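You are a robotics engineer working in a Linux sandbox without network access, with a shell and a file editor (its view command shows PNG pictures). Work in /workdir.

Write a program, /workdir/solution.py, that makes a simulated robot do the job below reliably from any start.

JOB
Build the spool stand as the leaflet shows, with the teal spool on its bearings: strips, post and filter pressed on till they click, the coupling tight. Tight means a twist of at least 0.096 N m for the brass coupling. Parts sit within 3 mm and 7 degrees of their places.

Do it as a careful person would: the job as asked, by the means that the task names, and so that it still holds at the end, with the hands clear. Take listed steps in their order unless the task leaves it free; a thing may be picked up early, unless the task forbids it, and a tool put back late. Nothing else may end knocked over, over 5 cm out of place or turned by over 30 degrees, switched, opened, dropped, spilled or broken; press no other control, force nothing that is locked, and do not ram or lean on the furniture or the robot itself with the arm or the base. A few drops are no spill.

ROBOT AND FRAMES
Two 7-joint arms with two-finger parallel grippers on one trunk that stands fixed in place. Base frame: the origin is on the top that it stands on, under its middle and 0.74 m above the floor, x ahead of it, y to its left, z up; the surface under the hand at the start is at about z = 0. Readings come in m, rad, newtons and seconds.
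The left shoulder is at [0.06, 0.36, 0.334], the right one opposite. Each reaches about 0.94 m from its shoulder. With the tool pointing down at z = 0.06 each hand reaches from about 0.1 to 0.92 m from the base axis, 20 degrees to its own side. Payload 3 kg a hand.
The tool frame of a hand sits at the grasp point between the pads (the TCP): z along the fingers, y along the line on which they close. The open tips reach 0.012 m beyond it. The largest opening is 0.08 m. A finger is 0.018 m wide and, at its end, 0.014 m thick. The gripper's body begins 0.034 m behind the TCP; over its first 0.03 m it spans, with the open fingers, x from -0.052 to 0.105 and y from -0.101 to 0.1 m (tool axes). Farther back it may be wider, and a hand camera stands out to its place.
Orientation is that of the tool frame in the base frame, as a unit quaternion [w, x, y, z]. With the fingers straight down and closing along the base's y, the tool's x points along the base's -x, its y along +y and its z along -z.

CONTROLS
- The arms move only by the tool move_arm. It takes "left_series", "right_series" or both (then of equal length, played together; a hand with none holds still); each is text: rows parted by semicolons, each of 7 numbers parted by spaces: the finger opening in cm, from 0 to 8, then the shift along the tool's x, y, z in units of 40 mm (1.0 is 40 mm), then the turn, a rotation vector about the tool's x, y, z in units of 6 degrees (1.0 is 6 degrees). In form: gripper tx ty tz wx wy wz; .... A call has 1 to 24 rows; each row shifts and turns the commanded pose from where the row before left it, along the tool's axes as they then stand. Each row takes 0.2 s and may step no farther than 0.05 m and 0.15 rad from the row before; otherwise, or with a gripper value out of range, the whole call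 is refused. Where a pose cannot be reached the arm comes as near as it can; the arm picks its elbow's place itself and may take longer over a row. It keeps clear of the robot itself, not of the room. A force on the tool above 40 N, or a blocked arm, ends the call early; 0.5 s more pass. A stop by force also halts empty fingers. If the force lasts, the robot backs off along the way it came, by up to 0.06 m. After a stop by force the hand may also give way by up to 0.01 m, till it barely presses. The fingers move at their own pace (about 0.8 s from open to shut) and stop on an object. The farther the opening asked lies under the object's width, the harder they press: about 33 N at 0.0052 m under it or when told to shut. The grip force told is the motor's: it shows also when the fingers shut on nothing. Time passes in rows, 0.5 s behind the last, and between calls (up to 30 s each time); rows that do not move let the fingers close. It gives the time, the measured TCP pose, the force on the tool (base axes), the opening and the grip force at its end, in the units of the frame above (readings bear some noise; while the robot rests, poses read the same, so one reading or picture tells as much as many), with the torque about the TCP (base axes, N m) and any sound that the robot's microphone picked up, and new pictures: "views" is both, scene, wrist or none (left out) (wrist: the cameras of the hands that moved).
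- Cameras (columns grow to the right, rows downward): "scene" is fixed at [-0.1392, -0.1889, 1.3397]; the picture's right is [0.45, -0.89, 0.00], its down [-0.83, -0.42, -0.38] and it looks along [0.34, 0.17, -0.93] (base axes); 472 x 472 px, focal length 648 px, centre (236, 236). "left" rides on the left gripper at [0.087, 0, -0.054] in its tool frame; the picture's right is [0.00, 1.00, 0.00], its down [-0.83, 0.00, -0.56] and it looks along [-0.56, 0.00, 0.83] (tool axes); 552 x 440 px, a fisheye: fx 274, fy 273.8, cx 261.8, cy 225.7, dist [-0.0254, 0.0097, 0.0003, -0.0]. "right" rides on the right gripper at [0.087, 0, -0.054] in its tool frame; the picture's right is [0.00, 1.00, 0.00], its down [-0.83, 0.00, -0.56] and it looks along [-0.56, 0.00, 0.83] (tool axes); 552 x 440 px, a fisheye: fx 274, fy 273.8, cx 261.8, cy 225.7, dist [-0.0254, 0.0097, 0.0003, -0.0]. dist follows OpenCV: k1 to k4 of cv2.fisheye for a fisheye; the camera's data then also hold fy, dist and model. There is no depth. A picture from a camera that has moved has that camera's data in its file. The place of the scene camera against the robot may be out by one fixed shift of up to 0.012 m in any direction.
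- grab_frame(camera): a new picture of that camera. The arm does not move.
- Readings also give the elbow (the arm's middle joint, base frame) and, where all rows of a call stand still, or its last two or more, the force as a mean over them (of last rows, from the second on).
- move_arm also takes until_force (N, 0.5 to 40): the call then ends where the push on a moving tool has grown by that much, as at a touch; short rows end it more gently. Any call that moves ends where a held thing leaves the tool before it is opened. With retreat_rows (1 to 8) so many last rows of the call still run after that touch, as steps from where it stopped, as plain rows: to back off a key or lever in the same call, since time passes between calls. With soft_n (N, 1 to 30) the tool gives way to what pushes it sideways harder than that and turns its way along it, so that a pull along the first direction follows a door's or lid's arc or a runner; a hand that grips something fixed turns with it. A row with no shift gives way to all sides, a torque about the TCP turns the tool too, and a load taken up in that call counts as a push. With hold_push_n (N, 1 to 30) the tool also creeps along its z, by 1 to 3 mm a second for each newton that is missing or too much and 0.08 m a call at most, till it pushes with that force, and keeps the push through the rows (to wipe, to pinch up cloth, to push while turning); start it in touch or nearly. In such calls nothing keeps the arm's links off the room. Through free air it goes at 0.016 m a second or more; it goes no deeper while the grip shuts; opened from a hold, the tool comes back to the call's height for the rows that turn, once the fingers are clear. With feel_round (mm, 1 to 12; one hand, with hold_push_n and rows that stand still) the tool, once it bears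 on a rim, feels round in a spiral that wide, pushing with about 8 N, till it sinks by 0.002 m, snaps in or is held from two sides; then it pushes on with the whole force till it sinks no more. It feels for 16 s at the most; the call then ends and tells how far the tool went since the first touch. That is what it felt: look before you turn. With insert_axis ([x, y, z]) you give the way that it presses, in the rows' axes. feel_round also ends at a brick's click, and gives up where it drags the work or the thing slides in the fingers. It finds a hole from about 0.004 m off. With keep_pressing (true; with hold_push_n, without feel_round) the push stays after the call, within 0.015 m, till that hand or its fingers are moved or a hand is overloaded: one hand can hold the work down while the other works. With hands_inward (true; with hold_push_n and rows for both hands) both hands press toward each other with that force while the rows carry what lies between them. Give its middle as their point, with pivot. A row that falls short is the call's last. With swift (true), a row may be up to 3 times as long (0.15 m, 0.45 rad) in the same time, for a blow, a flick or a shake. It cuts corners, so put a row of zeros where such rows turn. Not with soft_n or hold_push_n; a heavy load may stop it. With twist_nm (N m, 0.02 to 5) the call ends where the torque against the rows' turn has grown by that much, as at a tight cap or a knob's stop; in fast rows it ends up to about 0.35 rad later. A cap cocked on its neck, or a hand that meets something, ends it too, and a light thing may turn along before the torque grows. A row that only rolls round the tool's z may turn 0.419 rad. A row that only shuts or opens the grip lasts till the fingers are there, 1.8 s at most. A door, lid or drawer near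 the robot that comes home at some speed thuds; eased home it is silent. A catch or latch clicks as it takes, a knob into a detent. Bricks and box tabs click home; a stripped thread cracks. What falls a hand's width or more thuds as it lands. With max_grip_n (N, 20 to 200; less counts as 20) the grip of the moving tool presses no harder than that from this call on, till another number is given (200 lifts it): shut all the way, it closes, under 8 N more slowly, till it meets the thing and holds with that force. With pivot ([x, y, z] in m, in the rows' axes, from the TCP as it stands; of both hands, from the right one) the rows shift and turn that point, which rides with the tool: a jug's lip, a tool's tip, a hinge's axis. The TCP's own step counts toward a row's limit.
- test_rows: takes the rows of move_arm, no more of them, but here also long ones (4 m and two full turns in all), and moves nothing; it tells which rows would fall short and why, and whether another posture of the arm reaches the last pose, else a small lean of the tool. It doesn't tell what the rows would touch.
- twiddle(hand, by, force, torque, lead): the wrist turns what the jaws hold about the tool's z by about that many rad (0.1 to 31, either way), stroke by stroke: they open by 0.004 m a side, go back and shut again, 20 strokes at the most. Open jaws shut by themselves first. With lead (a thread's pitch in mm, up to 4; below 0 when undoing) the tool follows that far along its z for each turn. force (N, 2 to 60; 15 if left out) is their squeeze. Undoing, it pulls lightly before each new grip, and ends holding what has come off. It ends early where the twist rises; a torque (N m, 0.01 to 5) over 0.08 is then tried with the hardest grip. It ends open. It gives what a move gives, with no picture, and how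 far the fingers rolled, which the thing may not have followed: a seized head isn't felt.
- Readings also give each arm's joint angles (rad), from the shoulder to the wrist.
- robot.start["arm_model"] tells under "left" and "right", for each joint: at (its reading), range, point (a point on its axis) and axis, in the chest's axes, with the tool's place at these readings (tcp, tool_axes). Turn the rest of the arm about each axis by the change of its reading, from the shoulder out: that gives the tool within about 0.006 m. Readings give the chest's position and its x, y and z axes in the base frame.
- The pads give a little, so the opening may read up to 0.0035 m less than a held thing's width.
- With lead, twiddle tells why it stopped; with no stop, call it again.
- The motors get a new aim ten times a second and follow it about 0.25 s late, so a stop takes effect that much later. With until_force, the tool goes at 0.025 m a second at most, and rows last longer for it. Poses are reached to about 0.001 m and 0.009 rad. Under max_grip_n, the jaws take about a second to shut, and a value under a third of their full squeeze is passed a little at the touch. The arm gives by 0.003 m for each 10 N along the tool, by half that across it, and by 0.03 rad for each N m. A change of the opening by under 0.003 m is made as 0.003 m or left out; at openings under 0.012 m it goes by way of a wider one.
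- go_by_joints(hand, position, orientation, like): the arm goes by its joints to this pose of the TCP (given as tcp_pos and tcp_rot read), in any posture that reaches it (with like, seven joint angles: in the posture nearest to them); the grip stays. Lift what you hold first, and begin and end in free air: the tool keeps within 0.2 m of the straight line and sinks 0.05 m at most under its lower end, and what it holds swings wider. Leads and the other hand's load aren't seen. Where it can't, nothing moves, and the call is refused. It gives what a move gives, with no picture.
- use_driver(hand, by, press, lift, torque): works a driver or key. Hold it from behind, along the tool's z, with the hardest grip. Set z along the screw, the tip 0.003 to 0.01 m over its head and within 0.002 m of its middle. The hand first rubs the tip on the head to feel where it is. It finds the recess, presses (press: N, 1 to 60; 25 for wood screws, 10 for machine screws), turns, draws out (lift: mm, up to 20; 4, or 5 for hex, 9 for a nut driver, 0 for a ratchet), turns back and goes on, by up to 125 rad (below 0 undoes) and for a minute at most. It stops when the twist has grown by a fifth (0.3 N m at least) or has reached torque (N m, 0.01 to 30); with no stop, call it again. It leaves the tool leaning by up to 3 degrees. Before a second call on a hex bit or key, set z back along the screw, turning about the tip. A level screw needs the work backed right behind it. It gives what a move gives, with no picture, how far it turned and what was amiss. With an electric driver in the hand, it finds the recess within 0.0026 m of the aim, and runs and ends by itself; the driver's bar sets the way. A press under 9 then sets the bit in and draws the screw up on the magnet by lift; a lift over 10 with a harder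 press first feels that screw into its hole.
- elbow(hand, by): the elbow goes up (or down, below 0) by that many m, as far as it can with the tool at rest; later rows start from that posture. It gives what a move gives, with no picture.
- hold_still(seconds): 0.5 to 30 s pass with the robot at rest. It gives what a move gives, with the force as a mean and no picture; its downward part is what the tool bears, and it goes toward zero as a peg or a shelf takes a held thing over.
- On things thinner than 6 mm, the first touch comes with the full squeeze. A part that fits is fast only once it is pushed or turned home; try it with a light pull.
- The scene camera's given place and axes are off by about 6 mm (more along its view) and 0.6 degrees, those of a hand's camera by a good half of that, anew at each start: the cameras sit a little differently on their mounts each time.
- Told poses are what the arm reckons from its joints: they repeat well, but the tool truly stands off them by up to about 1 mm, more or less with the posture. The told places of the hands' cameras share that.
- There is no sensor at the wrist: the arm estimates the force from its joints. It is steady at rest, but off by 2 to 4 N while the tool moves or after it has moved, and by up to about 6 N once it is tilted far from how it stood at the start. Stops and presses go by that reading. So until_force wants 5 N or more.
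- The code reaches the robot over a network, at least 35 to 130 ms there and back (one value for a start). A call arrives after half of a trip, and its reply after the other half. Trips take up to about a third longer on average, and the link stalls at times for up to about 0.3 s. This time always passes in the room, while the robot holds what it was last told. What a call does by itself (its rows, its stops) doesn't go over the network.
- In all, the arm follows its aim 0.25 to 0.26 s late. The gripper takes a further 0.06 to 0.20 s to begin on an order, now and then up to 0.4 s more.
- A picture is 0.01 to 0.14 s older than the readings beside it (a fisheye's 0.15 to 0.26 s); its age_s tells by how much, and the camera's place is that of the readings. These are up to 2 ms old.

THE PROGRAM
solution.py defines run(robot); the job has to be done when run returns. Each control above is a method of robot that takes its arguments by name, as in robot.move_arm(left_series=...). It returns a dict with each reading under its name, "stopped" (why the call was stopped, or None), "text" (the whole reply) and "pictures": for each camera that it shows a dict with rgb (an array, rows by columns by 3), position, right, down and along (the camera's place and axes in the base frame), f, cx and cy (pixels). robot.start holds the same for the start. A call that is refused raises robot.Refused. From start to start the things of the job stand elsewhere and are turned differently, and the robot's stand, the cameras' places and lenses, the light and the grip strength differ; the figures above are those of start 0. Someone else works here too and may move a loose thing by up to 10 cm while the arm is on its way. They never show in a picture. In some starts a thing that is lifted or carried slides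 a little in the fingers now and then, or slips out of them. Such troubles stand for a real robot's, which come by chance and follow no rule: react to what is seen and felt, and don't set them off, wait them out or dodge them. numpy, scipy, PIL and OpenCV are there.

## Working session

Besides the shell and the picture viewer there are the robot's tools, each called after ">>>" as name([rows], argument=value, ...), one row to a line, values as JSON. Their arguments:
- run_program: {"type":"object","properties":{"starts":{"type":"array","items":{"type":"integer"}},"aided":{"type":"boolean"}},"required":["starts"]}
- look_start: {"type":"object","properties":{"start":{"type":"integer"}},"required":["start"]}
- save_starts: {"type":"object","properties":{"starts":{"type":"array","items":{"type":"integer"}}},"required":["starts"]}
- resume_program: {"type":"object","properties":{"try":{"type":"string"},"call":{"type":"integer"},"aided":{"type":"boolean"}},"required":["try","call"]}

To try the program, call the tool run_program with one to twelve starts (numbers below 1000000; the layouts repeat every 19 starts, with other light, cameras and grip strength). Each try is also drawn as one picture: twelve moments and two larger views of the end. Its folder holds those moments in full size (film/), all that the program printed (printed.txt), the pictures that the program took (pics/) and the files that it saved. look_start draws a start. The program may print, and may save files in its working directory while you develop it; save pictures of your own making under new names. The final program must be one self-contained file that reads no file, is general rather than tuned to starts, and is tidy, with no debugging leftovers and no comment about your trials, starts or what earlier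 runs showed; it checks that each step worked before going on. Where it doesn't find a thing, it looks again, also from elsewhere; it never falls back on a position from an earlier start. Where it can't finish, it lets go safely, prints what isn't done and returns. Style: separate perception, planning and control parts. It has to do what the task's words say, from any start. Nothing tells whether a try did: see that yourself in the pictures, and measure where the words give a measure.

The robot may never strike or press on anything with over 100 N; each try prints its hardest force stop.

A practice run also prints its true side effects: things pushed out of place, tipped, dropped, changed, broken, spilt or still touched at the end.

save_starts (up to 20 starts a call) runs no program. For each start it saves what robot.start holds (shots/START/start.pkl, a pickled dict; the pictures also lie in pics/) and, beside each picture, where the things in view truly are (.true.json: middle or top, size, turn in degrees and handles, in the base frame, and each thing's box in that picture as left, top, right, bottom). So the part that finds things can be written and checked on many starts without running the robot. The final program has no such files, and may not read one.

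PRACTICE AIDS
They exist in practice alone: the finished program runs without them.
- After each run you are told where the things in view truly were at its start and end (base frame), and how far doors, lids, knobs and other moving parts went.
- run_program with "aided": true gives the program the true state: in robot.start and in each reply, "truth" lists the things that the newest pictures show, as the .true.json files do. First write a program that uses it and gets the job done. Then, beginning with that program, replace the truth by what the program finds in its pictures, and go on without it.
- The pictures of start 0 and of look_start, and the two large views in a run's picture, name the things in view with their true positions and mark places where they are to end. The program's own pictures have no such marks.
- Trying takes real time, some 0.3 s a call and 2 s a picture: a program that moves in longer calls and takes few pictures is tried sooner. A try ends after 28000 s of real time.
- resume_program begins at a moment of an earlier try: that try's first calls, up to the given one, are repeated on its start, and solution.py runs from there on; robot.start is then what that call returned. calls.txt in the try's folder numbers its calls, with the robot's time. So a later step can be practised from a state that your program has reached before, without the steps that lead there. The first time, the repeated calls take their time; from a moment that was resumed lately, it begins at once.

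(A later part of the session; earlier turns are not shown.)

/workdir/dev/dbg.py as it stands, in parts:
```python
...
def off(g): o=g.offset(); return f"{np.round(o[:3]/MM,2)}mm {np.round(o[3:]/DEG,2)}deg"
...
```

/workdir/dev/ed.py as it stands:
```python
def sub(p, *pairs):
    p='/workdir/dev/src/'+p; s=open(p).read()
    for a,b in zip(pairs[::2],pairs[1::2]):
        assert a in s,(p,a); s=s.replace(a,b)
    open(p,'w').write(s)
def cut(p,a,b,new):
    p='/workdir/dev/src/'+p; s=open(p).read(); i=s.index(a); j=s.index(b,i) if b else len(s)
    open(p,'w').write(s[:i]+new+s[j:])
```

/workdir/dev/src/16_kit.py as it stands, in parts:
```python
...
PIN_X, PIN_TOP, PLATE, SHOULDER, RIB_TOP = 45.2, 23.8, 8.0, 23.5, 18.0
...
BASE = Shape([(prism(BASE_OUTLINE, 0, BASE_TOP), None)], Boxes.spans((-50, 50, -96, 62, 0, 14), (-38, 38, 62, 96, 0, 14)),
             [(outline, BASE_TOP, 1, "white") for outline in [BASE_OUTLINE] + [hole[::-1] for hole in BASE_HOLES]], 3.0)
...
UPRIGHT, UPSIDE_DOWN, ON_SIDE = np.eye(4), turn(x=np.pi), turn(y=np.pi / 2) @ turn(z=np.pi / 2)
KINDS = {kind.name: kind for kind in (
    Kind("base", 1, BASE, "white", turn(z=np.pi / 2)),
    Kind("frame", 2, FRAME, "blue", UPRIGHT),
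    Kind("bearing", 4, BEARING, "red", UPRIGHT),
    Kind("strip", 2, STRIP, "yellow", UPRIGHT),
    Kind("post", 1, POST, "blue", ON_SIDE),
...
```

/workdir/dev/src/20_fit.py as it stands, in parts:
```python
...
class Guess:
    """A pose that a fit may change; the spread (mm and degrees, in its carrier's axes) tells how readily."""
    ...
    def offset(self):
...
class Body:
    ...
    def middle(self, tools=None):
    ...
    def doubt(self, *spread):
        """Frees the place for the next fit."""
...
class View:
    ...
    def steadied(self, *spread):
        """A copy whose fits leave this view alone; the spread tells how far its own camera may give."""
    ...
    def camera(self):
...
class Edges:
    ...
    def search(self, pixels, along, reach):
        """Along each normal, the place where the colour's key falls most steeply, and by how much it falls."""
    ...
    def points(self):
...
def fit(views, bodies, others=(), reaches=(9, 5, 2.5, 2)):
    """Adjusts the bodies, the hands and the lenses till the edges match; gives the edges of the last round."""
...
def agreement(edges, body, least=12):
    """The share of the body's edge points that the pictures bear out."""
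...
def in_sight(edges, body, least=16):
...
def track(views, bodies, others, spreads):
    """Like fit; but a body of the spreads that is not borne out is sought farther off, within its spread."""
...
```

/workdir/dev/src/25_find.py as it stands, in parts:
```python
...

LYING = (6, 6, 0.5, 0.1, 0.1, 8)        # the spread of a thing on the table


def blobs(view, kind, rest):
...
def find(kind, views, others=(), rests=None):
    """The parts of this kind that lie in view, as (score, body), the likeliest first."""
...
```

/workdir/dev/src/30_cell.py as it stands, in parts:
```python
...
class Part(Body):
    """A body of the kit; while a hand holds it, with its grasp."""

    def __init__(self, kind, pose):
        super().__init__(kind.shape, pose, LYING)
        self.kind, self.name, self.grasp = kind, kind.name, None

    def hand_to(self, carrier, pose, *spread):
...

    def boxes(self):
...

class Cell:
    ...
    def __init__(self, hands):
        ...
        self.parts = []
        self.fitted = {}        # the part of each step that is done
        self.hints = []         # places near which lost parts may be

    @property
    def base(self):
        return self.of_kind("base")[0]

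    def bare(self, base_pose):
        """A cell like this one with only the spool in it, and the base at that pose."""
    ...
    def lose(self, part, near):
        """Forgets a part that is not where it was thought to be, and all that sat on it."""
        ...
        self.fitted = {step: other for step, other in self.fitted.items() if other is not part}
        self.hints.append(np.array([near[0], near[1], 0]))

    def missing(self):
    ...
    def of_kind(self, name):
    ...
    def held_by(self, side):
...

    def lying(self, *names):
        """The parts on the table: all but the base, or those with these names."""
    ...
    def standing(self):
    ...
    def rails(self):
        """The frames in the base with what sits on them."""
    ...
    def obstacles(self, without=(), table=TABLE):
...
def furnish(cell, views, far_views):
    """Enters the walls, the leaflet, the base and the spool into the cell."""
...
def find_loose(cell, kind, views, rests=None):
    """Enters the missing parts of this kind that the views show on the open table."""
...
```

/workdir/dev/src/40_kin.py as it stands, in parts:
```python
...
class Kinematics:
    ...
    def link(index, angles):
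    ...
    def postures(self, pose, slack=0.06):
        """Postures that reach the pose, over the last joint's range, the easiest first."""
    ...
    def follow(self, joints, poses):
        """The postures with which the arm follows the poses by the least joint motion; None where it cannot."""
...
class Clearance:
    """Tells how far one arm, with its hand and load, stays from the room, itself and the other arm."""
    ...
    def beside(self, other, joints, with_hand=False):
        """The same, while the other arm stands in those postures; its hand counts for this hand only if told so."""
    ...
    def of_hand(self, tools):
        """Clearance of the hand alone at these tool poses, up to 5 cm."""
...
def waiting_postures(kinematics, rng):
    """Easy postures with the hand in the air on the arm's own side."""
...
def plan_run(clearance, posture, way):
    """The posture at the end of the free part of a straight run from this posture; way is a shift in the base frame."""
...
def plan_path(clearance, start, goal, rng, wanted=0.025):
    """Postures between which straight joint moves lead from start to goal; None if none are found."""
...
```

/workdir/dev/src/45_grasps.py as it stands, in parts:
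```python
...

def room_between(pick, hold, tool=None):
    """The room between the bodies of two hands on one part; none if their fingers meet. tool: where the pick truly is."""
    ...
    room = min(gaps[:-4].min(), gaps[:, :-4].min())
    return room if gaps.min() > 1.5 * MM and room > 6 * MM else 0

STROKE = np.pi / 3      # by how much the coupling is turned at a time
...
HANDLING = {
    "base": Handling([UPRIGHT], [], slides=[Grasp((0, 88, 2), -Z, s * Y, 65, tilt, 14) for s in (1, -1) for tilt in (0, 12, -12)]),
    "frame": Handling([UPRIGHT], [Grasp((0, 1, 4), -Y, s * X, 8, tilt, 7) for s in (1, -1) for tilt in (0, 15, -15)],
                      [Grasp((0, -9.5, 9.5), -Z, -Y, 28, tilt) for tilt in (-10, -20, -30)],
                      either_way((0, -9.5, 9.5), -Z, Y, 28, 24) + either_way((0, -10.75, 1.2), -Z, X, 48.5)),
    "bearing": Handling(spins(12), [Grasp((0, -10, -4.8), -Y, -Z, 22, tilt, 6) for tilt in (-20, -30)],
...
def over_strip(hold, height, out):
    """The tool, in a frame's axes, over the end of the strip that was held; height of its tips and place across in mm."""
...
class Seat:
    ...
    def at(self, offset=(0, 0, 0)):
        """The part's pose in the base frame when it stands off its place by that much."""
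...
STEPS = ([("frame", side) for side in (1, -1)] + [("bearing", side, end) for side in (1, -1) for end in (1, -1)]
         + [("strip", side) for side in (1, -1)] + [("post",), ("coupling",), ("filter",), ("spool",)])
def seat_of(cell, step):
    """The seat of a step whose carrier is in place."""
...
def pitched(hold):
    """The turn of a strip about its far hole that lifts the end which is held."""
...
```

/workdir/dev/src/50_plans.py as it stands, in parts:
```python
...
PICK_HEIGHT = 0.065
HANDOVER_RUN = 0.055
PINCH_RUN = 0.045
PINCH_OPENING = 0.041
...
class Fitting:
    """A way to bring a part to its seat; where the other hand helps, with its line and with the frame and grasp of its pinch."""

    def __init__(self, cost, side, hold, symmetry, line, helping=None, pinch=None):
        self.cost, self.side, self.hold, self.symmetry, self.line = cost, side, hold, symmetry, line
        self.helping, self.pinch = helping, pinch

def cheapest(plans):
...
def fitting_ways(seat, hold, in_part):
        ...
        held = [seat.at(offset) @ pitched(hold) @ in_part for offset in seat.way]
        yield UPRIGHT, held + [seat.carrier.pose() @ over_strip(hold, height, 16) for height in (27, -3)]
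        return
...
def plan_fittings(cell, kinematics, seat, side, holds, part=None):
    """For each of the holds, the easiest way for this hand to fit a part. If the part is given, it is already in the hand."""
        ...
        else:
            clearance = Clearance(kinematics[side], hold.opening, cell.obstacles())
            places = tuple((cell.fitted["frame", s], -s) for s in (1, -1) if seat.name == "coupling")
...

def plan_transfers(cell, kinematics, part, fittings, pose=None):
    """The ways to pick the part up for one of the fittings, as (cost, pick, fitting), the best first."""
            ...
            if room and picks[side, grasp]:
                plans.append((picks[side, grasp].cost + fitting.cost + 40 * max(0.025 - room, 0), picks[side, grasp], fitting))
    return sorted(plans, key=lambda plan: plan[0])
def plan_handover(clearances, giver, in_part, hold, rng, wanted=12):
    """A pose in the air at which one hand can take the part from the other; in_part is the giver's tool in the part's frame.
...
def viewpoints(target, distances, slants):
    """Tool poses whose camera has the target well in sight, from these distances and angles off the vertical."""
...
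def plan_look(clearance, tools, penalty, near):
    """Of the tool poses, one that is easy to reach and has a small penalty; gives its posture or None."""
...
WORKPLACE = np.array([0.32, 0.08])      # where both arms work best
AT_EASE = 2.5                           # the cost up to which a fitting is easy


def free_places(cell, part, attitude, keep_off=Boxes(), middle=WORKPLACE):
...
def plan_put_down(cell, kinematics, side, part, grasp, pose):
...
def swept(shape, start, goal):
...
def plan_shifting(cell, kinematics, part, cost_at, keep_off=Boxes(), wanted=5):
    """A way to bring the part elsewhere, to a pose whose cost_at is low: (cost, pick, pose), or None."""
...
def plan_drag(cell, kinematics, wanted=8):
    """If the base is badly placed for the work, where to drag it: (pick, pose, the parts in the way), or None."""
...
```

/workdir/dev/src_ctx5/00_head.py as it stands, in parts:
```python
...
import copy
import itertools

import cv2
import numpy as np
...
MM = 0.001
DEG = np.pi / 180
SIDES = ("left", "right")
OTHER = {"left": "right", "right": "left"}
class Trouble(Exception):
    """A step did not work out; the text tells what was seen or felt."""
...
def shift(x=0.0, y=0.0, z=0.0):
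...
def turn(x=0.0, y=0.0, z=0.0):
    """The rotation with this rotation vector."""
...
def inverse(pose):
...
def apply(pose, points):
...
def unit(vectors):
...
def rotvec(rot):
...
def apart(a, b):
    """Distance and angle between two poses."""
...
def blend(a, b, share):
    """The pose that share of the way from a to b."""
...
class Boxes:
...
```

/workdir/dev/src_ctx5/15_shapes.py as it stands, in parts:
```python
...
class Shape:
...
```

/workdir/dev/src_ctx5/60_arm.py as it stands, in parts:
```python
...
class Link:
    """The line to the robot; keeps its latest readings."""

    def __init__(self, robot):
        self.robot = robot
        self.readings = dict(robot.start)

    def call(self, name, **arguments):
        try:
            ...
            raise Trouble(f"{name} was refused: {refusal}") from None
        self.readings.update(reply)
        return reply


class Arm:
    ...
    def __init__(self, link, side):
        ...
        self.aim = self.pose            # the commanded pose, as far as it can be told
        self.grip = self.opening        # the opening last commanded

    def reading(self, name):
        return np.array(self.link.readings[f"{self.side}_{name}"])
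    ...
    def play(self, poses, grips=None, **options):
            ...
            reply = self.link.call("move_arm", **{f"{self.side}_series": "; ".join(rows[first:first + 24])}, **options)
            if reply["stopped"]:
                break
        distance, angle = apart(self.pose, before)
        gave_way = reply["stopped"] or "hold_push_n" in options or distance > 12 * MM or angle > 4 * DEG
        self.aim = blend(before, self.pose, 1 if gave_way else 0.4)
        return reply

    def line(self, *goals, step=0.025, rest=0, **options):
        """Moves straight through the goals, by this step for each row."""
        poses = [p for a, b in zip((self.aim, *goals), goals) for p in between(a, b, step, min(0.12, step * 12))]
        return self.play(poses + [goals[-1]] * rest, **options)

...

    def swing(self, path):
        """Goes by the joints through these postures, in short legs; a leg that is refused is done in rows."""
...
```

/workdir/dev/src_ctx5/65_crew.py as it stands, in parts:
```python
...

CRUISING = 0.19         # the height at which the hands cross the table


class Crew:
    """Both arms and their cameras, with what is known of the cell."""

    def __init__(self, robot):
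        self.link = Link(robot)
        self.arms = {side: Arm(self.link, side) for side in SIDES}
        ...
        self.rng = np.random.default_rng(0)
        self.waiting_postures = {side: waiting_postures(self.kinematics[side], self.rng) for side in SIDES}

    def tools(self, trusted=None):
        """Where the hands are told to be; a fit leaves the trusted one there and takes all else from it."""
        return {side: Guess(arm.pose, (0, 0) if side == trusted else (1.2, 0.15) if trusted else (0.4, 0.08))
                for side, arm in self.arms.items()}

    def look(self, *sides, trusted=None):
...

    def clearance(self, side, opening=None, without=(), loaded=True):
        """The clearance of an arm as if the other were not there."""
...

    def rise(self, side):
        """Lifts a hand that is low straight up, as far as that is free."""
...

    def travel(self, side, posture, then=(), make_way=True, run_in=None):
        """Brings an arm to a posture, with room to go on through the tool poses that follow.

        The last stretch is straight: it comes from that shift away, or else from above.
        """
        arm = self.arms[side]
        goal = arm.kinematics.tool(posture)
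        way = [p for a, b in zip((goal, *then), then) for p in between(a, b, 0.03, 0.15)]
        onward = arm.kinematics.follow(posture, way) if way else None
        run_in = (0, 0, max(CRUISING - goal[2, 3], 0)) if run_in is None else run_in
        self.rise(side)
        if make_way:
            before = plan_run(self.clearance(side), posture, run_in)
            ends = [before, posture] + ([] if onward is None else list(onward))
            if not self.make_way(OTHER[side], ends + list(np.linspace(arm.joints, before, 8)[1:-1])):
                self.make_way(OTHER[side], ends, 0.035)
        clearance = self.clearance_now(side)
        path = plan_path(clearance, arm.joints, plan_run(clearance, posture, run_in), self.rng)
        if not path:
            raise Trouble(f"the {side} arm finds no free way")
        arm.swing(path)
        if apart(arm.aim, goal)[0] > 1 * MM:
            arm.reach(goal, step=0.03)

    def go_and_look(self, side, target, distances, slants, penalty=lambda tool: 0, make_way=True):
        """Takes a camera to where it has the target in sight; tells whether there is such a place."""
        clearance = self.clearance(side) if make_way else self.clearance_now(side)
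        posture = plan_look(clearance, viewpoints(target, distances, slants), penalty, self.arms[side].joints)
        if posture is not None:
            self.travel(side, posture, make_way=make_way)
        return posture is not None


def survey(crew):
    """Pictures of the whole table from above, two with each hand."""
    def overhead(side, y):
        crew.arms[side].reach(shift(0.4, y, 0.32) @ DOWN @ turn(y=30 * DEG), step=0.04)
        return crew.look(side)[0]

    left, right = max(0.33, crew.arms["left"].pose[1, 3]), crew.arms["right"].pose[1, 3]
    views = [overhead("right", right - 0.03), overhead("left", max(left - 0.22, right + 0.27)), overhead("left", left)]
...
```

```bash
cd /workdir; cat > /tmp/e.py <<'E'
import sys; sys.path.insert(0,'/workdir/dev')
from ed import *
# ---- arm
sub('60_arm.py','''    """The line to the robot; keeps its latest readings."""''','''    """The line to the robot; keeps its latest readings and counts the clicks that it has heard."""''',
'''        self.readings = dict(robot.start)
''','''        self.readings = dict(robot.start)
        self.clicks = 0
''','''        self.readings.update(reply)
''','''        self.readings.update(reply)
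        self.clicks += bool(re.search(r"heard:.*(snap|click)", reply.get("text", "")))
''','''        self.grip = self.opening        # the opening last commanded
''','''        self.grip = self.opening        # the opening last commanded
        self.way_out = []               # the poses by which the hand gets out of close quarters
''','''    @property
    def force(self):
        return self.reading("wrist_force")

''','''    def check_grip(self):
        if self.grip == 0 and self.opening < 3 * MM:
            raise Trouble(f"the {self.side} hand is shut and empty")

''','''        gave_way = reply["stopped"] or "hold_push_n" in options or distance > 12 * MM or angle > 4 * DEG
        self.aim = blend(before, self.pose, 1 if gave_way else 0.4)
''','''        gave_way = reply["stopped"] or distance > 12 * MM or angle > 4 * DEG
        self.aim = blend(before, self.pose, 1 if gave_way else 0.4)
        self.check_grip()
''','step=0.025, rest=0, **options','step=0.025, **options','poses + [goals[-1]] * rest, **options','poses, **options',
'''    def swing(self, path):''','''    def leave(self):
        """Gets out of close quarters, slowly at first."""
        way, self.way_out = self.way_out, []
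        if way:
            self.line(between(self.aim, way[0], 0.02, 1)[0], step=0.005)
            self.line(*way)

    def twiddle(self, angle, torque, pitch):
        """Turns what is between the fingers along its thread and opens them; tells whether it met the torque."""
        reply = self.link.call("twiddle", hand=self.side, by=angle, force=20, torque=torque, lead=pitch / MM)
        self.aim, self.grip = self.pose, self.opening
        return bool(reply["stopped"])

    def swing(self, path):''','''                if reply["stopped"]:
                    raise Trouble(f"the {self.side} arm was stopped on its way''','''                self.check_grip()
                if reply["stopped"]:
                    raise Trouble(f"the {self.side} arm was stopped on its way''')
sub('00_head.py','import itertools\n','import itertools\nimport re\n')
# ---- crew
cut('65_crew.py','    def clearance(self','    def rise','''    def clearance(self, side, opening=None):
        """The clearance of an arm as if the other were not there."""
        part = self.cell.held_by(side)
        load = part.shape.boxes.moved(part.place.pose) if part else Boxes()
        return Clearance(self.kinematics[side], opening or self.arms[side].opening, self.cell.obstacles(), load)

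    def clearance_now(self, side, later=()):
        """The clearance of an arm with the other where it stands, and in its later postures."""
        other = OTHER[side]
        return self.clearance(side).beside(self.clearance(other), [self.arms[other].joints, *later], with_hand=True)

''')
cut('65_crew.py','    def travel(',None,'''    def travel(self, side, posture, then=(), make_way=True, run_in=None):
        """Brings an arm to a posture, with room to go on through the postures that follow.

        The last stretch is straight: it comes from that shift away, or else from above.
        """
        arm = self.arms[side]
        goal = arm.kinematics.tool(posture)
        run_in = (0, 0, max(CRUISING - goal[2, 3], 0)) if run_in is None else run_in
        self.rise(side)
        if make_way:
            before = plan_run(self.clearance(side), posture, run_in)
            ends = [before, posture, *then[::-2]]
            if not self.make_way(OTHER[side], ends + list(np.linspace(arm.joints, before, 8)[1:-1])):
                self.make_way(OTHER[side], ends, 0.035)
        clearance = self.clearance_now(side)
        path = plan_path(clearance, arm.joints, plan_run(clearance, posture, run_in), self.rng)
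        if not path:
            raise Trouble(f"the {side} arm finds no free way")
        arm.swing(path)
        if apart(arm.aim, goal)[0] > 1 * MM:
            arm.reach(goal, step=0.03)

    def go_and_look(self, side, target, distances, slants, penalty, beside=None):
        """Takes a camera to where it has the target in sight; tells whether there is such a place.

        beside: postures that the other arm, which then stays where it is, is going to take.
        """
        clearance = self.clearance(side) if beside is None else self.clearance_now(side, beside)
        posture = plan_look(clearance, viewpoints(target, distances, slants), penalty, self.arms[side].joints)
        if posture is not None:
            self.travel(side, posture, make_way=beside is None)
        return posture is not None

    def sight(self, sides, parts, trusted):
        """Takes pictures and corrects the places of the parts by them; those that lie or are held have to be there."""
        views = self.look(*sides, trusted=trusted)
        loose = {part: SLIPPED if part.carrier else NUDGED for part in parts if not isinstance(part.carrier, Part)}
        edges = track(views, parts, self.cell.parts, loose)
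        for part in loose:
            part.doubt(*HELD if part.carrier else LYING)
            if agreement(edges, part) < 0.4:
                raise Trouble(f"the {part.name} is not where it should be")
        return views


''')
sub('65_crew.py','''CRUISING = 0.19         # the height at which the hands cross the table
''','''CRUISING = 0.19         # the height at which the hands cross the table

# Spreads of a part between the pads: just gripped, measured, and after it has slid; and of one pushed on the table.
GRIPPED = (2, 0.4, 2, 1.5, 4, 1.5)
HELD = (0.5, 0.2, 0.5, 1, 1.5, 1)
SLIPPED = (6, 0.4, 6, 2, 15, 2)
NUDGED = (15, 15, 0.5, 0.1, 0.1, 10)
''')
sub('30_cell.py','''    """A body of the kit; while a hand holds it, with its grasp."""''','''    """A body of the kit; while a hand holds it, with its grasp, and with the pick and the pose that it was taken from."""''',
'self.kind, self.name, self.grasp = kind, kind.name, None','self.kind, self.name, self.grasp, self.origin = kind, kind.name, None, None',
'''        self.fitted = {}        # the part of each step that is done
''','''        self.fitted = {}        # the part of each step that is on its seat
        self.done = set()       # the steps whose part is also fast, as far as it has to be
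''','''        self.hints.append(''','''        self.done &= set(self.fitted)
        self.hints.append(''','''    def lying(self, *names):''','''    def carried(self):
        return self.held_by("left") or self.held_by("right")

    def lying(self, *names):''')
sub('50_plans.py','''    """A way to bring a part to its seat; where the other hand helps, with its line and with the frame and grasp of its pinch."""

    def __init__(self, cost, side, hold, symmetry, line, helping=None, pinch=None):
        self.cost, self.side, self.hold, self.symmetry, self.line = cost, side, hold, symmetry, line
''','''    """A way to bring a part to its seat, turned by the spin; where the other hand helps, with its line and its (frame, pinch)."""

    def __init__(self, cost, side, hold, spin, line, helping=None, pinch=None):
        self.cost, self.side, self.hold, self.spin, self.line = cost, side, hold, spin, line
''','yield UPRIGHT, held +','yield pitched(hold), held +',
'Clearance(kinematics[side], hold.opening, cell.obstacles())','Clearance(kinematics[side], hold.opening, cell.obstacles([cell.fitted.get(seat.step)]))',
'+ fitting.cost + 40 * max(0.025 - room, 0), picks','+ fitting.cost + tightness(room), picks',
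'''def plan_transfers(''','''def tightness(room):
    return 40 * max(0.025 - room, 0)


def plan_transfers(''')
E
python3 /tmp/e.py
cat > dev/src/68_survey.py <<'E'
# ======================================================================================
# Control: looking round
# ======================================================================================

def survey(crew):
    """Pictures of the whole table from above, two with each hand."""
    def overhead(side, y):
        crew.arms[side].reach(shift(0.4, y, 0.32) @ DOWN @ turn(y=30 * DEG), step=0.04)
        return crew.look(side)[0]

    left, right = max(0.33, crew.arms["left"].pose[1, 3]), crew.arms["right"].pose[1, 3]
    views = [overhead("right", right - 0.03), overhead("left", max(left - 0.22, right + 0.27)), overhead("left", left)]
    return views + [overhead("right", min(right + 0.18, left - 0.3))]


def look_from_round(crew, side, target, distances, rounds):
    """Views of the target by one hand, one for each round's slants, from directions that differ."""
    views = []
    for slants in rounds:
        def penalty(tool):
            return 8 * tool[2, 3] + sum(3 * max(0, 1.6 - apart(tool, view.tools[side].pose)[1]) for view in views)

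        if crew.go_and_look(side, target, distances, slants, penalty):
            views += crew.look(side)
    return views


def calibrate(crew, views):
    """Finds how each camera sits on its hand, by looking at the base from several sides; gives all views."""
    cell = crew.cell
    for side in SIDES:
        views = views + look_from_round(crew, side, cell.base.middle(), (0.15, 0.2, 0.27), ((5, 20), (35, 45), (25, 40)))
    fit(views, [cell.base], cell.parts, (20, 14, 8, 4))
    if agreement(fit(views, cell.lying("base", "frame", "strip"), cell.parts), cell.base) < 0.7:
        raise Trouble("the pictures of the base do not agree")
    for lens in crew.lenses.values():
        lens.prior, lens.spread = lens.pose, lens.spread * 1e-4
    return views


def take_stock(crew):
    """Finds the room's walls and the parts of the kit."""
    first = crew.look(*SIDES)
    views = survey(crew)
    furnish(crew.cell, views, first)
    for name in ("frame", "strip"):
        find_loose(crew.cell, KINDS[name], views)
    views = calibrate(crew, views)
    for name in ("post", "bearing", "filter", "coupling"):
        find_loose(crew.cell, KINDS[name], views)


def look_at(crew, target):
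    """Two views of a place on the table, by an empty hand if one gets there."""
    for side in sorted(SIDES, key=lambda side: (bool(crew.cell.held_by(side)), -target[1] * crew.kinematics[side].shoulder[1])):
        views = look_from_round(crew, side, target, (0.22, 0.28, 0.35), ((5, 20), (25, 40)))
        if views:
            return views
    return []


def review(crew):
    """Looks again at the base and wherever something went amiss, and goes on over the table while a part is missing."""
    cell = crew.cell
    grid = [np.array([x, y, 0]) for x in (0.4, 0.17, 0.62) for y in np.arange(cell.left_edge - 0.14, -0.5, -0.22)]
    places, seen = [cell.base.middle()] + cell.hints, []
    last_hint = places[-1]
    while places or grid and cell.missing():
        place = places.pop() if places else grid.pop(np.argmin([np.linalg.norm(spot - last_hint) for spot in grid]))
        if all(np.linalg.norm((place - other)[:2]) > 0.07 for other in seen):
            seen.append(place)
            revise(cell, look_at(crew, place))
    cell.hints = []


E
cat >> dev/src/30_cell.py <<'E'
def revise(cell, views):
    """Brings the cell up to date by the views: the base's place, the parts that are gone, and those that turn up."""
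    views, base = [view.steadied(0.7, 0.1) for view in views], cell.base.doubt(*LYING)
    edges = track(views, [base], cell.parts, {base: NUDGED})
    if in_sight(edges, base, 100) and agreement(edges, base) < 0.5:
        for score, body in find(KINDS["base"], views)[:1]:
            base.place = body.place if score > 0.5 else base.place
    for part in [part for part in cell.standing() if part is not base]:
        near = [view for view in views if np.linalg.norm(view.camera[:3, 3] - part.middle()) < 0.36]
        edges = fit(near, [part.doubt(*LYING) if part.carrier is None else part], cell.parts, (5, 3, 2))
        if part in cell.parts and in_sight(edges, part, 24) and agreement(edges, part) < (0.4 if part.carrier is None else 0.2):
            cell.lose(part, part.middle())
    for kind in cell.missing():
        find_loose(cell, kind, views, kind.rests)


E
python3 - <<'E'
import sys; sys.path.insert(0,'/workdir/dev')
from ed import *
sub('65_crew.py','''; and of one pushed on the table.''','.','NUDGED = (15, 15, 0.5, 0.1, 0.1, 10)\n','')
sub('25_find.py','''LYING = (6, 6, 0.5, 0.1, 0.1, 8)        # the spread of a thing on the table
''','''LYING = (6, 6, 0.5, 0.1, 0.1, 8)        # the spread of a thing on the table
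NUDGED = (15, 15, 0.5, 0.1, 0.1, 10)    # and of one that has been pushed there
''')
E
cat > dev/src/70_skills.py <<'E'
# ======================================================================================
# Control: picking up, handing over and moving things on the table
# ======================================================================================

def grip(arm, part, grasp):
    """Shuts the fingers on the part and checks its width."""
    arm.set_grip(0)
    if not grasp.width - 5 * MM < arm.opening < max(grasp.width + 2 * MM, grasp.opening - 6 * MM):
        raise Trouble(f"the {arm.side} hand shut to {arm.opening / MM:.1f} mm on the {part.name}")


def come_down(crew, part, pick):
    """Brings the open fingers round the part, led by the hand's camera; gives the arm."""
    arm, grasp = crew.arms[pick.side], pick.grasp
    part.hand_to(None, part.pose() @ pick.symmetry, *LYING)
    crew.cell.hints = [part.middle()]
    arm.set_grip(grasp.opening)
    crew.travel(pick.side, pick.line.first, pick.line.postures)
    for height in (PICK_HEIGHT, 0.025):
        arm.way_out = [shift(z=PICK_HEIGHT) @ part.pose() @ grasp.pose]
        arm.reach(shift(z=height) @ part.pose() @ grasp.pose)
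        crew.sight([pick.side], [part], pick.side)
        goal = part.pose() @ grasp.pose
        if pick.line.clearance.of_hand(np.array([shift(z=0.025) @ goal, goal])).min() < -2.5 * MM:
            raise Trouble(f"the {part.name} has come too near to something else")
    arm.reach(shift(z=0.025) @ goal, goal, step=0.005, until_force=10)
    return arm


def pick_up(crew, part, pick):
    arm = come_down(crew, part, pick)
    grip(arm, part, pick.grasp)
    part.grasp, part.origin = pick.grasp, (pick, part.pose())
    part.hand_to(pick.side, inverse(pick.grasp.pose), *GRIPPED)
    arm.leave()
    crew.sight([pick.side], [part], pick.side)


def lay(crew, part, pose):
    """Lays a part that is held as it was picked up on the table at that pose."""
    arm, goal = crew.arms[part.carrier], pose @ part.grasp.pose
    line = plan_put_down(crew.cell, crew.kinematics, arm.side, part, part.grasp, pose)
    if not line:
        raise Trouble(f"there is no room to put the {part.name} down")
    crew.travel(arm.side, line.first, line.postures)
    arm.way_out = [shift(z=PICK_HEIGHT) @ goal]
    arm.reach(shift(z=0.02) @ goal)
    arm.line(goal, step=0.004, until_force=6)
    arm.set_grip(part.grasp.opening)
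    part.hand_to(None, pose, *LYING)
    crew.cell.hints = [part.middle()]
    arm.leave()
    crew.sight([arm.side], [part], arm.side)


def slide(crew, part, pick, goal):
    """Moves a part over the table: gripped, or else under the pressure of the finger tips."""
    arm, grasp = come_down(crew, part, pick), pick.grasp
    if grasp.width:
        grip(arm, part, grasp)
    pressure = shift(z=0 if grasp.width else -2.5 * MM)
    goal = shift(z=part.pose()[2, 3] - goal[2, 3]) @ goal @ pick.symmetry
    arm.line(pressure @ arm.aim, pressure @ goal @ grasp.pose, step=0.006)
    part.hand_to(None, inverse(pressure) @ arm.aim @ inverse(grasp.pose), *LYING)
    arm.set_grip(grasp.opening)
    arm.way_out = [shift(z=PICK_HEIGHT) @ arm.aim]
    arm.leave()
    crew.sight([pick.side], [part], pick.side)


def move_aside(crew, part, pick, pose):
    if pick.grasp in HANDLING[part.name].slides:
        slide(crew, part, pick, pose)
    else:
        pick_up(crew, part, pick)
        lay(crew, part, pose @ pick.symmetry)


def place_base(crew):
    """If both arms cannot work well at the base where it lies, slides it to where they can."""
    cell = crew.cell
    plan = plan_drag(cell, crew.kinematics)
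    if plan:
        pick, goal, in_the_way = plan
        for part in in_the_way:
            shifting = plan_shifting(cell, crew.kinematics, part, lambda pose: 0, swept(BASE, cell.base.pose(), goal))
            if not shifting:
                raise Trouble(f"the {part.name} is in the base's way")
            move_aside(crew, part, *shifting[1:])
        slide(crew, cell.base, pick, goal)


def hand_over(crew, part, grasp):
    """Passes a part to the other hand, which takes it with that grasp."""
    giver, taker = crew.arms[part.carrier], crew.arms[OTHER[part.carrier]]
    clearances = {giver.side: crew.clearance(giver.side), taker.side: crew.clearance(taker.side, grasp.opening)}
    plan = plan_handover(clearances, giver.side, inverse(part.place.pose), grasp, crew.rng)
    if not plan:
        raise Trouble("there is no room for a hand-over")
    pose, giving, taking = plan
    taker.set_grip(grasp.opening)
    crew.travel(giver.side, giving, run_in=(0, 0, 0))
    crew.travel(taker.side, taking, make_way=False, run_in=-0.08 * (pose @ grasp.pose)[:3, 2])
    taker.way_out = [taker.aim]
    for distance in (HANDOVER_RUN, 0.028):
        taker.reach(part.pose(crew.tools()) @ grasp.pose @ shift(z=-distance))
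        views = crew.sight(SIDES, [part.doubt(*GRIPPED)], taker.side)
        if not room_between(part.grasp, grasp, inverse(part.place.pose), slack=1.5 * MM):
            raise Trouble(f"the {part.name} has slid too far for the other hand")
    goal = part.pose(views[0].tools) @ grasp.pose
    taker.reach(goal @ shift(z=-0.028), goal, step=0.005, until_force=10)
    grip(taker, part, grasp)
    opening, part.grasp = part.grasp.opening + 4 * MM, grasp
    part.hand_to(taker.side, inverse(grasp.pose), *GRIPPED)
    giver.way_out, taker.way_out = [giver.aim @ shift(z=-HANDOVER_RUN)], []
    giver.set_grip(opening)
    giver.leave()
    crew.sight(SIDES, [part], taker.side)


def put_back(crew, part):
    pick, pose = part.origin
    if part.carrier != pick.side:
        hand_over(crew, part, pick.grasp)
    lay(crew, part, pose)


def take(crew, seat):
    """Picks up a part for the seat; if none lies well for that, brings one to a better place."""
    cell, kinematics, parts = crew.cell, crew.kinematics, crew.cell.lying(seat.name)
    fittings = [fitting for side in SIDES for fitting in plan_fittings(cell, kinematics, seat, side, HANDLING[seat.name].holds)]
    if not parts or not fittings:
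        raise Trouble(f"there is no way to the {seat.name}'s place" if parts else f"no {seat.name} is to be found")
    plans = [(cost + crew.whim(), pick, part) for part in parts for cost, pick, _ in plan_transfers(cell, kinematics, part, fittings)]
    cost, pick, part = min(plans, key=lambda plan: plan[0], default=(np.inf, None, None))
    for other in parts if cost > AWKWARD else ():
        def cost_at(pose):
            return min([plan[0] for plan in plan_transfers(cell, kinematics, other, fittings, pose)], default=np.inf)

        shifting = plan_shifting(cell, kinematics, other, cost_at)
        if shifting and shifting[0] + 1 < cost:
            return move_aside(crew, other, *shifting[1:])
    if not pick:
        raise Trouble(f"no hand can get at the {seat.name}")
    pick_up(crew, part, pick)


def fetch(crew, seat):
    """Gets a part for the seat into a hand that can fit it; gives the part and the fitting."""
    cell, handling = crew.cell, HANDLING[seat.name]
    for _ in range(8):
        part = cell.carried()
        if not part:
            take(crew, seat)
            continue
        tool = inverse(part.place.pose)
        if part.grasp in handling.holds and np.all(np.less(apart(tool, part.grasp.pose), (5 * MM, 15 * DEG))):
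            for fitting in plan_fittings(cell, crew.kinematics, seat, part.carrier, [part.grasp], part):
                return part, fitting
        rooms = {hold: room_between(part.grasp, hold, tool) for hold in handling.holds if part.grasp in handling.picks}
        fittings = plan_fittings(cell, crew.kinematics, seat, OTHER[part.carrier], [hold for hold in rooms if rooms[hold]])
        if fittings:
            hand_over(crew, part, min(fittings, key=lambda way: way.cost + tightness(rooms[way.hold]) + crew.whim()).hold)
        else:
            put_back(crew, part)
    raise Trouble(f"no hand gets a good hold on the {seat.name}")


E
cat > dev/src/75_fitting.py <<'E'
# ======================================================================================
# Control: fitting the parts
# ======================================================================================

THREAD_PITCH = 1.25 * MM
THREAD_LENGTH = 4.6 * MM        # how far above its seat the coupling rests before it is turned
SEATING_TORQUE, TIGHTENING_TORQUE = 0.12, 0.16      # N m; the job asks for 0.096 at least
FREE_FRAME = (1, 0.5, 0.7, 0.5, 2, 0.7)             # the spread of a frame in its slot
PRESSED_WIDTH = 27.8 * MM       # a frame with its strip pressed home is thinner than this


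class Job:
    """The fitting of one part by one hand, with the other watching or helping. Offsets from the seat are in mm."""

    def __init__(self, crew, part, seat, fitting):
        self.crew, self.cell, self.part, self.seat, self.fitting = crew, crew.cell, part, seat, fitting
        self.arm, self.helper = crew.arms[fitting.side], crew.arms[OTHER[fitting.side]]
        self.cameras = [fitting.side]
        self.clicks = crew.link.clicks

    @property
    def clicked(self):
        return self.crew.link.clicks > self.clicks

    def tool(self, x=0.0, y=0.0, z=0.0):
        """The tool's pose with the part at that offset."""
        grasp = inverse(self.part.place.pose) if self.part.carrier in SIDES else self.fitting.hold.pose
        return self.seat.at(np.array([x, y, z]) * MM) @ self.fitting.spin @ grasp

    def left_to_go(self):
        """How far the part still is from its seat, along the way in, in mm."""
        return (self.arm.pose - self.tool())[:3, 3] @ self.seat.carrier.pose()[:3, 2] / MM

    def bring(self):
        """Takes the hand to the start of its way to the seat."""
        line = self.fitting.line
        self.crew.travel(self.arm.side, line.first, line.postures)
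        self.sight()

    def sight(self):
        """Corrects the places of the base, the frames and the held part; gives the views."""
        frames = [part for part in self.cell.rails() if part.name == "frame"]
        held = [self.part] * (self.part.carrier in SIDES)
        return self.crew.sight(self.cameras, [self.cell.base, *frames, *held], self.arm.side)

    def watch(self):
        """Takes the other hand, if there is room, to where it sees the seat from another side."""
        target, tool = apply(self.seat.at(), self.part.shape.middle), self.tool()
        own = unit((tool @ LENS)[:3, 3] - target)
        blinds = sum((part.boxes() for part in self.cell.standing()), (PALM + WRIST).moved(tool))
        corners = apply(self.seat.at(), self.part.shape.points[::max(1, len(self.part.shape.points) // 12)])

        def penalty(view):
            eye = (view @ LENS)[:3, 3]
            return 3 * abs(unit(eye - target) @ own) + 12 * np.linalg.norm(eye - target) + 5 * blinds.hide(eye, corners).mean()

        later = self.fitting.line.postures[::-3]
        if self.crew.go_and_look(self.helper.side, target, (0.15, 0.19, 0.23, 0.28), (45, 55, 65), penalty, later):
            self.cameras = SIDES

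    def bring_helper(self):
        """Takes the other hand, open, to the start of its way to the frame that it is to pinch."""
        line, (_, pinch) = self.fitting.helping, self.fitting.pinch
        start = self.helper.kinematics.tool(line.first)
        self.helper.set_grip(pinch.opening)
        self.crew.travel(self.helper.side, line.first, make_way=False, run_in=-0.06 * start[:3, 2])
        self.helper.way_out, self.cameras = [start], SIDES

    def pinch(self, frame_pose, views):
        """The other hand takes the frame at that pose gently; the views tell how the hands stand to each other."""
        _, pinch = self.fitting.pinch
        goal = self.helper.pose @ inverse(views[0].tools[self.helper.side].pose) @ frame_pose @ pinch.pose
        self.helper.way_out = [goal @ shift(z=-PINCH_RUN)]
        self.helper.reach(goal @ shift(z=-0.03))
        self.helper.reach(goal, step=0.004, until_force=8)
        self.helper.set_grip(0, 20)

    def set_on(self, clear, short):
        """Lowers the part from a height at which it is clear; it has to come that near to its seat before it meets anything."""
        for _ in range(4):
            self.arm.way_out = [self.tool(*self.seat.way[0] / MM)]
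            self.arm.reach(self.tool(z=clear + 10), step=0.012)
            self.sight()
            self.arm.creep(self.tool(z=clear), (0, 0, -0.008))
            self.arm.line(self.tool(z=-4), step=0.002, until_force=6)
            if self.left_to_go() < short:
                return self.settle()
        raise Trouble(f"the {self.part.name} does not go into its place")

    def settle(self):
        """From now on the part counts as sitting on its seat, and the hand leaves it upwards."""
        self.cell.seat(self.part, self.seat, UPRIGHT if self.part.name == "strip" else self.fitting.spin)
        self.arm.way_out = [shift(z=0.055) @ self.arm.aim]

    def grip_again(self):
        """Takes hold of a part that is on its seat already."""
        self.arm.way_out = [self.tool(*self.seat.way[0] / MM)]
        self.arm.reach(self.tool(z=25))
        self.arm.reach(self.tool(), step=0.004, until_force=8)
        grip(self.arm, self.part, self.fitting.hold)

    def release(self):
        self.arm.set_grip(self.fitting.hold.opening)
        self.arm.leave()

    def verify(self, distance=2.5, angle=5):
        """Looks whether the part sits within so many mm and degrees of its seat."""
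        seated = self.part.place
        self.part.place = Guess(seated.prior, (2, 3))
        views = self.sight()
        edges = fit(views, [self.part], self.cell.parts)
        off, self.part.place = self.part.place.offset(), seated
        if in_sight(edges, self.part) and (agreement(edges, self.part) < 0.35 or np.linalg.norm(off[:3]) > distance * MM
                                           or np.linalg.norm(off[3:]) > angle * DEG):
            raise Trouble(f"the {self.part.name} does not sit right")


def fit_loosely(job):
    """A frame goes into its slot, and the spool onto its bearings, by its own weight."""
    job.watch()
    job.set_on(15, 3)
    job.release()
    job.verify()


def fit_bearing(job):
    """Slides a bearing onto its pin. Had it met the pin's end, it would push the base along."""
    arm = job.arm
    job.watch()
    for _ in range(4):
        arm.reach(job.tool(0, 30, 19), step=0.012)
        job.sight()
        outward, arm.way_out = job.seat.carrier.pose()[:3, 2], [job.tool(0, 0, 22), job.tool(0, 50, 22)]
        arm.reach(job.tool(z=22), step=0.01)
        job.sight()
        pin = job.seat.at()[:3, 3]
        arm.creep(job.tool(z=15.8), -0.006 * outward)
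        arm.advance(-0.0065 * outward, step=0.001)
        job.sight()
        if (pin - job.seat.at()[:3, 3]) @ outward < 2.5 * MM:
            arm.advance(-(job.left_to_go() + 1) * MM * outward)
            job.settle()
            job.release()
            return job.verify()
        arm.advance(0.012 * outward)
    raise Trouble("the bearing does not go onto its pin")


def fit_strip(job):
    """One hand holds the strip slanted before the pins, the other presses its far end on; then the first presses its own."""
    arm, helper, frame = job.arm, job.helper, job.seat.carrier
    upright = seat_of(job.cell, ("frame", job.seat.step[1]))
    arm.reach(job.tool(0, 20, 14), step=0.012)
    job.sight()
    arm.way_out = [job.tool(0, 0, 14), job.tool(0, 55, 14)]
    arm.reach(job.tool(z=12), step=0.012)
    job.bring_helper()
    for _ in range(3):
        for _ in range(3):
            for rail in job.cell.of_kind("frame"):
                rail.doubt(*FREE_FRAME)
            views = job.sight()
        pressed = upright.at() @ righted(inverse(upright.pose) @ frame.place.pose)
        held = pressed @ shift(z=(RIB_TOP + 6.5) * MM) @ job.fitting.spin @ inverse(job.part.place.pose)
        arm.creep(held, -0.004 * pressed[:3, 2])
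        job.pinch(pressed @ shift(z=0.004), views)
        if helper.opening < PRESSED_WIDTH + 1 * MM:
            break
        helper.set_grip(PINCH_OPENING)
        arm.advance(0.008 * pressed[:3, 2])
        helper.reach(*helper.way_out)
    else:
        raise Trouble("the strip does not go onto its pin")
    job.settle()
    arm.set_grip(0.013)
    arm.reach(shift(z=0.012) @ arm.aim, step=0.004)
    press_near_end(job, upright)


def righted(leaning):
    """Where a frame that leans so against its seat will be once it is pressed upright."""
    tip = apply(leaning, (0, 0, PIN_TOP * MM))
    return shift(tip[0], tip[1] + 0.016 * (rotvec(leaning)[0] - 0.3 * DEG))


def press_near_end(job, upright):
    """While the other hand pinches one end of a strip, levels its other end with the frame and presses that on."""
    arm, helper = job.arm, job.helper

    def over(height, out):
        return upright.at() @ over_strip(job.fitting.hold, height, out)

    for _ in range(3):
        job.sight()
        arm.reach(over(27, 15))
        arm.line(over(12, 15), step=0.002, until_force=6)
        arm.reach(over(22, 15), step=0.005)
        arm.set_grip(PINCH_OPENING)
        arm.reach(over(22, 17))
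        arm.reach(over(-3, 17), step=0.004, until_force=8)
        arm.set_grip(0)
        if arm.opening < PRESSED_WIDTH:
            break
        arm.set_grip(PINCH_OPENING)
        arm.reach(over(27, 17), step=0.005)
        arm.set_grip(0.013)
    else:
        raise Trouble("the strip does not go onto its second pin")
    helper.set_grip(0)
    if not job.clicked:
        raise Trouble("the strip has not clicked")
    for hand in (helper, arm):
        hand.set_grip(0.036)
    arm.way_out = [over(45, 17)]
    for hand in (helper, arm):
        hand.leave()
    job.verify()


def fit_by_pressing(job):
    """The post goes into its socket, and the filter onto the coupling, with a click."""
    job.watch()
    if job.part.carrier in SIDES:
        job.set_on(12, 4.5)
    else:
        job.grip_again()
    for force in (30, 38):
        if not job.clicked:
            job.arm.line(job.tool(z=-14), step=0.002, until_force=force)
    if not job.clicked:
        raise Trouble(f"the {job.part.name} has not clicked")
    job.release()
    job.verify()


def fit_coupling(job):
    """Screws the coupling onto the post's stud, flat by flat, while the other hand keeps the stand from turning."""
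    arm, helper, (frame, _) = job.arm, job.helper, job.fitting.pinch
    job.bring_helper()
    job.pinch(frame.pose() @ shift(z=-1.5 * MM), job.sight())
    if job.part.carrier in SIDES:
        job.set_on(11, 6.5)
    else:
        job.grip_again()
    arm.set_grip(job.fitting.hold.opening)
    top = THREAD_LENGTH / MM
    for stroke in range(36):
        arm.play(between(arm.aim, job.tool(z=max(top - stroke * STROKE / (2 * np.pi) * THREAD_PITCH / MM, 0)), 0.01, 0.13))
        if arm.twiddle(STROKE, SEATING_TORQUE, THREAD_PITCH):
            break
    else:
        raise Trouble("the coupling does not come tight")
    arm.twiddle(0.3, TIGHTENING_TORQUE, THREAD_PITCH)
    arm.way_out = [shift(z=0.045) @ arm.aim]
    arm.leave()
    helper.set_grip(0.036)
    helper.leave()
    job.verify(1.8, 180)


FITTERS = {"frame": fit_loosely, "bearing": fit_bearing, "strip": fit_strip, "post": fit_by_pressing,
           "coupling": fit_coupling, "filter": fit_by_pressing, "spool": fit_loosely}


E
cat > dev/src/80_task.py <<'E'
# ======================================================================================
# Control: the job as a whole
# ======================================================================================

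PATIENCE = 6            # how many troubles one step may have


def do_step(crew, step):
    cell = crew.cell
    seat = seat_of(cell, step)
    if step in cell.fitted:
        part, holds = cell.fitted[step], HANDLING[seat.name].holds
        fitting = cheapest(way for side in SIDES for way in plan_fittings(cell, crew.kinematics, seat, side, holds))
        if not fitting:
            raise Trouble(f"there is no way to the {seat.name}")
        crew.arms[fitting.side].set_grip(fitting.hold.opening)
    else:
        part, fitting = fetch(crew, seat)
    job = Job(crew, part, seat, fitting)
    job.bring()
    FITTERS[seat.name](job)
    cell.done.add(step)


def back_off(crew):
    """Forgets what has slipped out of a hand, opens the hands that carry nothing, and gets both out of close quarters."""
    for arm in crew.arms.values():
        part = crew.cell.held_by(arm.side)
        if part and arm.opening < part.grasp.width / 2:
            crew.cell.lose(part, arm.pose[:3, 3])
        if arm.grip == 0 and not crew.cell.held_by(arm.side):
            arm.set_grip(arm.opening + 8 * MM)
    for arm in crew.arms.values():
        arm.leave()


def persist(crew, task, *arguments):
    """Does a task; after a trouble, backs off, looks again and starts it anew."""
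    for crew.troubles in range(PATIENCE):
        try:
            if crew.troubles:
                back_off(crew)
            if crew.troubles or crew.cell.missing():
                review(crew)
            return task(crew, *arguments)
        except Trouble as trouble:
            print(f"Trouble: {trouble}.")
    raise Trouble("there have been too many troubles")


def do_next_step(crew):
    do_step(crew, next(step for step in STEPS if step not in crew.cell.done))


def assemble(crew):
    if not crew.cell.fitted:
        persist(crew, place_base)
    while len(crew.cell.done) < len(STEPS):
        persist(crew, do_next_step)


def run(robot):
    crew = Crew(robot)
    try:
        take_stock(crew)
        assemble(crew)
    except Trouble as trouble:
        print(f"Giving up: {trouble}. Not done:", ", ".join(step[0] for step in STEPS if step not in crew.cell.done))
    for side in SIDES:
        crew.rise(side)
E
python3 - <<'E'
import sys; sys.path.insert(0,'/workdir/dev')
from ed import *
sub('65_crew.py','''        self.waiting_postures = {side: waiting_postures(self.kinematics[side], self.rng) for side in SIDES}
''','''        self.waiting_postures = {side: waiting_postures(self.kinematics[side], self.rng) for side in SIDES}
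        self.troubles = 0       # how often the task at hand has failed

    def whim(self):
        """A random cost that grows with the troubles, so that a task that has failed is tried in other ways."""
        return self.rng.uniform(0, 0.5 * self.troubles)
''')
sub('45_grasps.py','def room_between(pick, hold, tool=None):','def room_between(pick, hold, tool=None, slack=0.0):','gaps.min() > 1.5 * MM and room > 6 * MM','gaps.min() + slack > 1.5 * MM and room + slack > 6 * MM')
sub('50_plans.py','''AT_EASE = 2.5                           # the cost up to which a fitting is easy
''','''AT_EASE = 2.5                           # the cost up to which a fitting is easy
AWKWARD = 6.0                           # the cost from which a part is better laid elsewhere first
''')
E
cat dev/dbg.py; cat dev/build.py; cat dev/last.sh
```

```text
def told_lens(pic, tool):
    return inverse(tool) @ pose_of(np.stack([pic['right'],pic['down'],pic['along']],1), pic['position'])
def draw(view, edges, zoom=2, box=None, pad=25):
    im=np.clip(view.image*110,0,255).astype(np.uint8)
    es=[e for e in edges if e.view is view]
    if box is None and es:
        P=np.vstack([view.project(e.points()) for e in es]); lo=np.maximum(P.min(0)-pad,0).astype(int); hi=np.minimum(P.max(0)+pad,view.size).astype(int)
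    elif box is None: lo,hi=np.zeros(2,int),view.size
    else: lo,hi=np.array(box[:2]),np.array(box[2:])
    if zoom>20: zoom=zoom/max(hi-lo)
    im=cv2.resize(im[lo[1]:hi[1],lo[0]:hi[0]],None,fx=zoom,fy=zoom,interpolation=cv2.INTER_CUBIC)
    for e in es:
        P=view.project(e.points()); ok=e.agreeing()
        for p,f,o,c in zip(P,e.found,ok,e.contrast):
            a=((p-lo+.5)*zoom-.5); b=((f-lo+.5)*zoom-.5)
            if c>MIN_CONTRAST: cv2.line(im,tuple((a*16).astype(int)),tuple((b*16).astype(int)),(255,255,0),1,cv2.LINE_AA,4)
            cv2.circle(im,tuple((a*16).astype(int)),18,(0,255,0) if o else (255,0,0),-1,cv2.LINE_AA,4)
    return im
def pp(T): return f"[{T[0,3]/MM:7.2f} {T[1,3]/MM:7.2f} {T[2,3]/MM:7.2f}] r{np.round(rotvec(T)/DEG,2)}"
def off(g): o=g.offset(); return f"{np.round(o[:3]/MM,2)}mm {np.round(o[3:]/DEG,2)}deg"
def mkviews(S, lens=None, spread=(0.4,0.08)):
    lens=lens or {s:Guess(LENS,(5,0.6)) for s in SIDES}
    return [View(s['pic'],s['side'],lens[s['side']],{k:Guess(T,spread) for k,T in s['tools'].items()},s['openings']) for s in S],lens
def show(v): return np.clip(v.image*110,0,255).astype(np.uint8)
def cell_of(i):
    d=pickle.load(open('/workdir/data/cells.pkl','rb'))[i]
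    c=Cell({'left':np.eye(4)}); c.left_edge,c.far_edge,c.fixtures=d['le'],d['fe'],Boxes(*d['fx']); [c.enter(KINDS[k],T if k!='spool' or T[1,2]<0 else T@turn(y=np.pi)) for k,T in d['parts']]
    return c
def restore_state(crew, d):
    c = crew.cell
    if 'rng' in d: crew.rng = pickle.loads(d['rng'])
    c.left_edge, c.far_edge, c.fixtures = d['le'], d['fe'], Boxes(*d['fx'])
    c.parts = [Part(KINDS[k], T) for k, _, T, _ in d['parts']]
    for p, (_, car, T, sp) in zip(c.parts, d['parts']):
        p.carrier = c.parts[car] if isinstance(car, int) else car; p.place.spread = sp
    if 'fitted' in d:
        c.fitted = {k: c.parts[i] for k, i in d['fitted'].items()}; c.stands = Boxes(*d['stands']); c.hints = d['hints']
        for p, g, pr in zip(c.parts, d['grasps'], d['priors']):
            h = HANDLING[p.name]; p.grasp = None if g is None else (h.holds + h.picks + h.spares)[g]; p.place.prior = pr
    for s, (T, sp) in d['lenses'].items(): crew.lenses[s] = Guess(T, (0, 0)); crew.lenses[s].spread = sp
def load_views(path, spread=(0.4,0.08)):
    d = pickle.load(open(path, 'rb'))
    class C: pass
    crew = C(); crew.cell = Cell({'left': np.eye(4)}); crew.lenses = {}
    restore_state(crew, d['state'])
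    return crew, mkviews(d['S'], crew.lenses, spread)[0]
import sys,glob
src=''.join(open(f).read() for f in sorted(glob.glob('/workdir/dev/src/*.py')))
for f in sys.argv[1:]: src+='\n'+open(f).read()
open('/workdir/solution.py','w').write(src.rstrip()+'\n')
#!/bin/bash
# last.sh [from call] : log of the newest run
d=$(ls -d /workdir/runs/* | tail -1); echo $d
awk -v n=${1:-0} '/^\[[0-9]+\]/{c=substr($1,2)+0} c>=n' $d/log.txt | grep -v '^ *[~^]*$' | sed "s#stopped in row \([0-9]*\) ([a-z]* hand): the force on the tool changed by as much as was asked; the commanded pose now lies on the row.s line, as far along as the tool got#STOP\1#g" | cut -c1-${2:-220}
```

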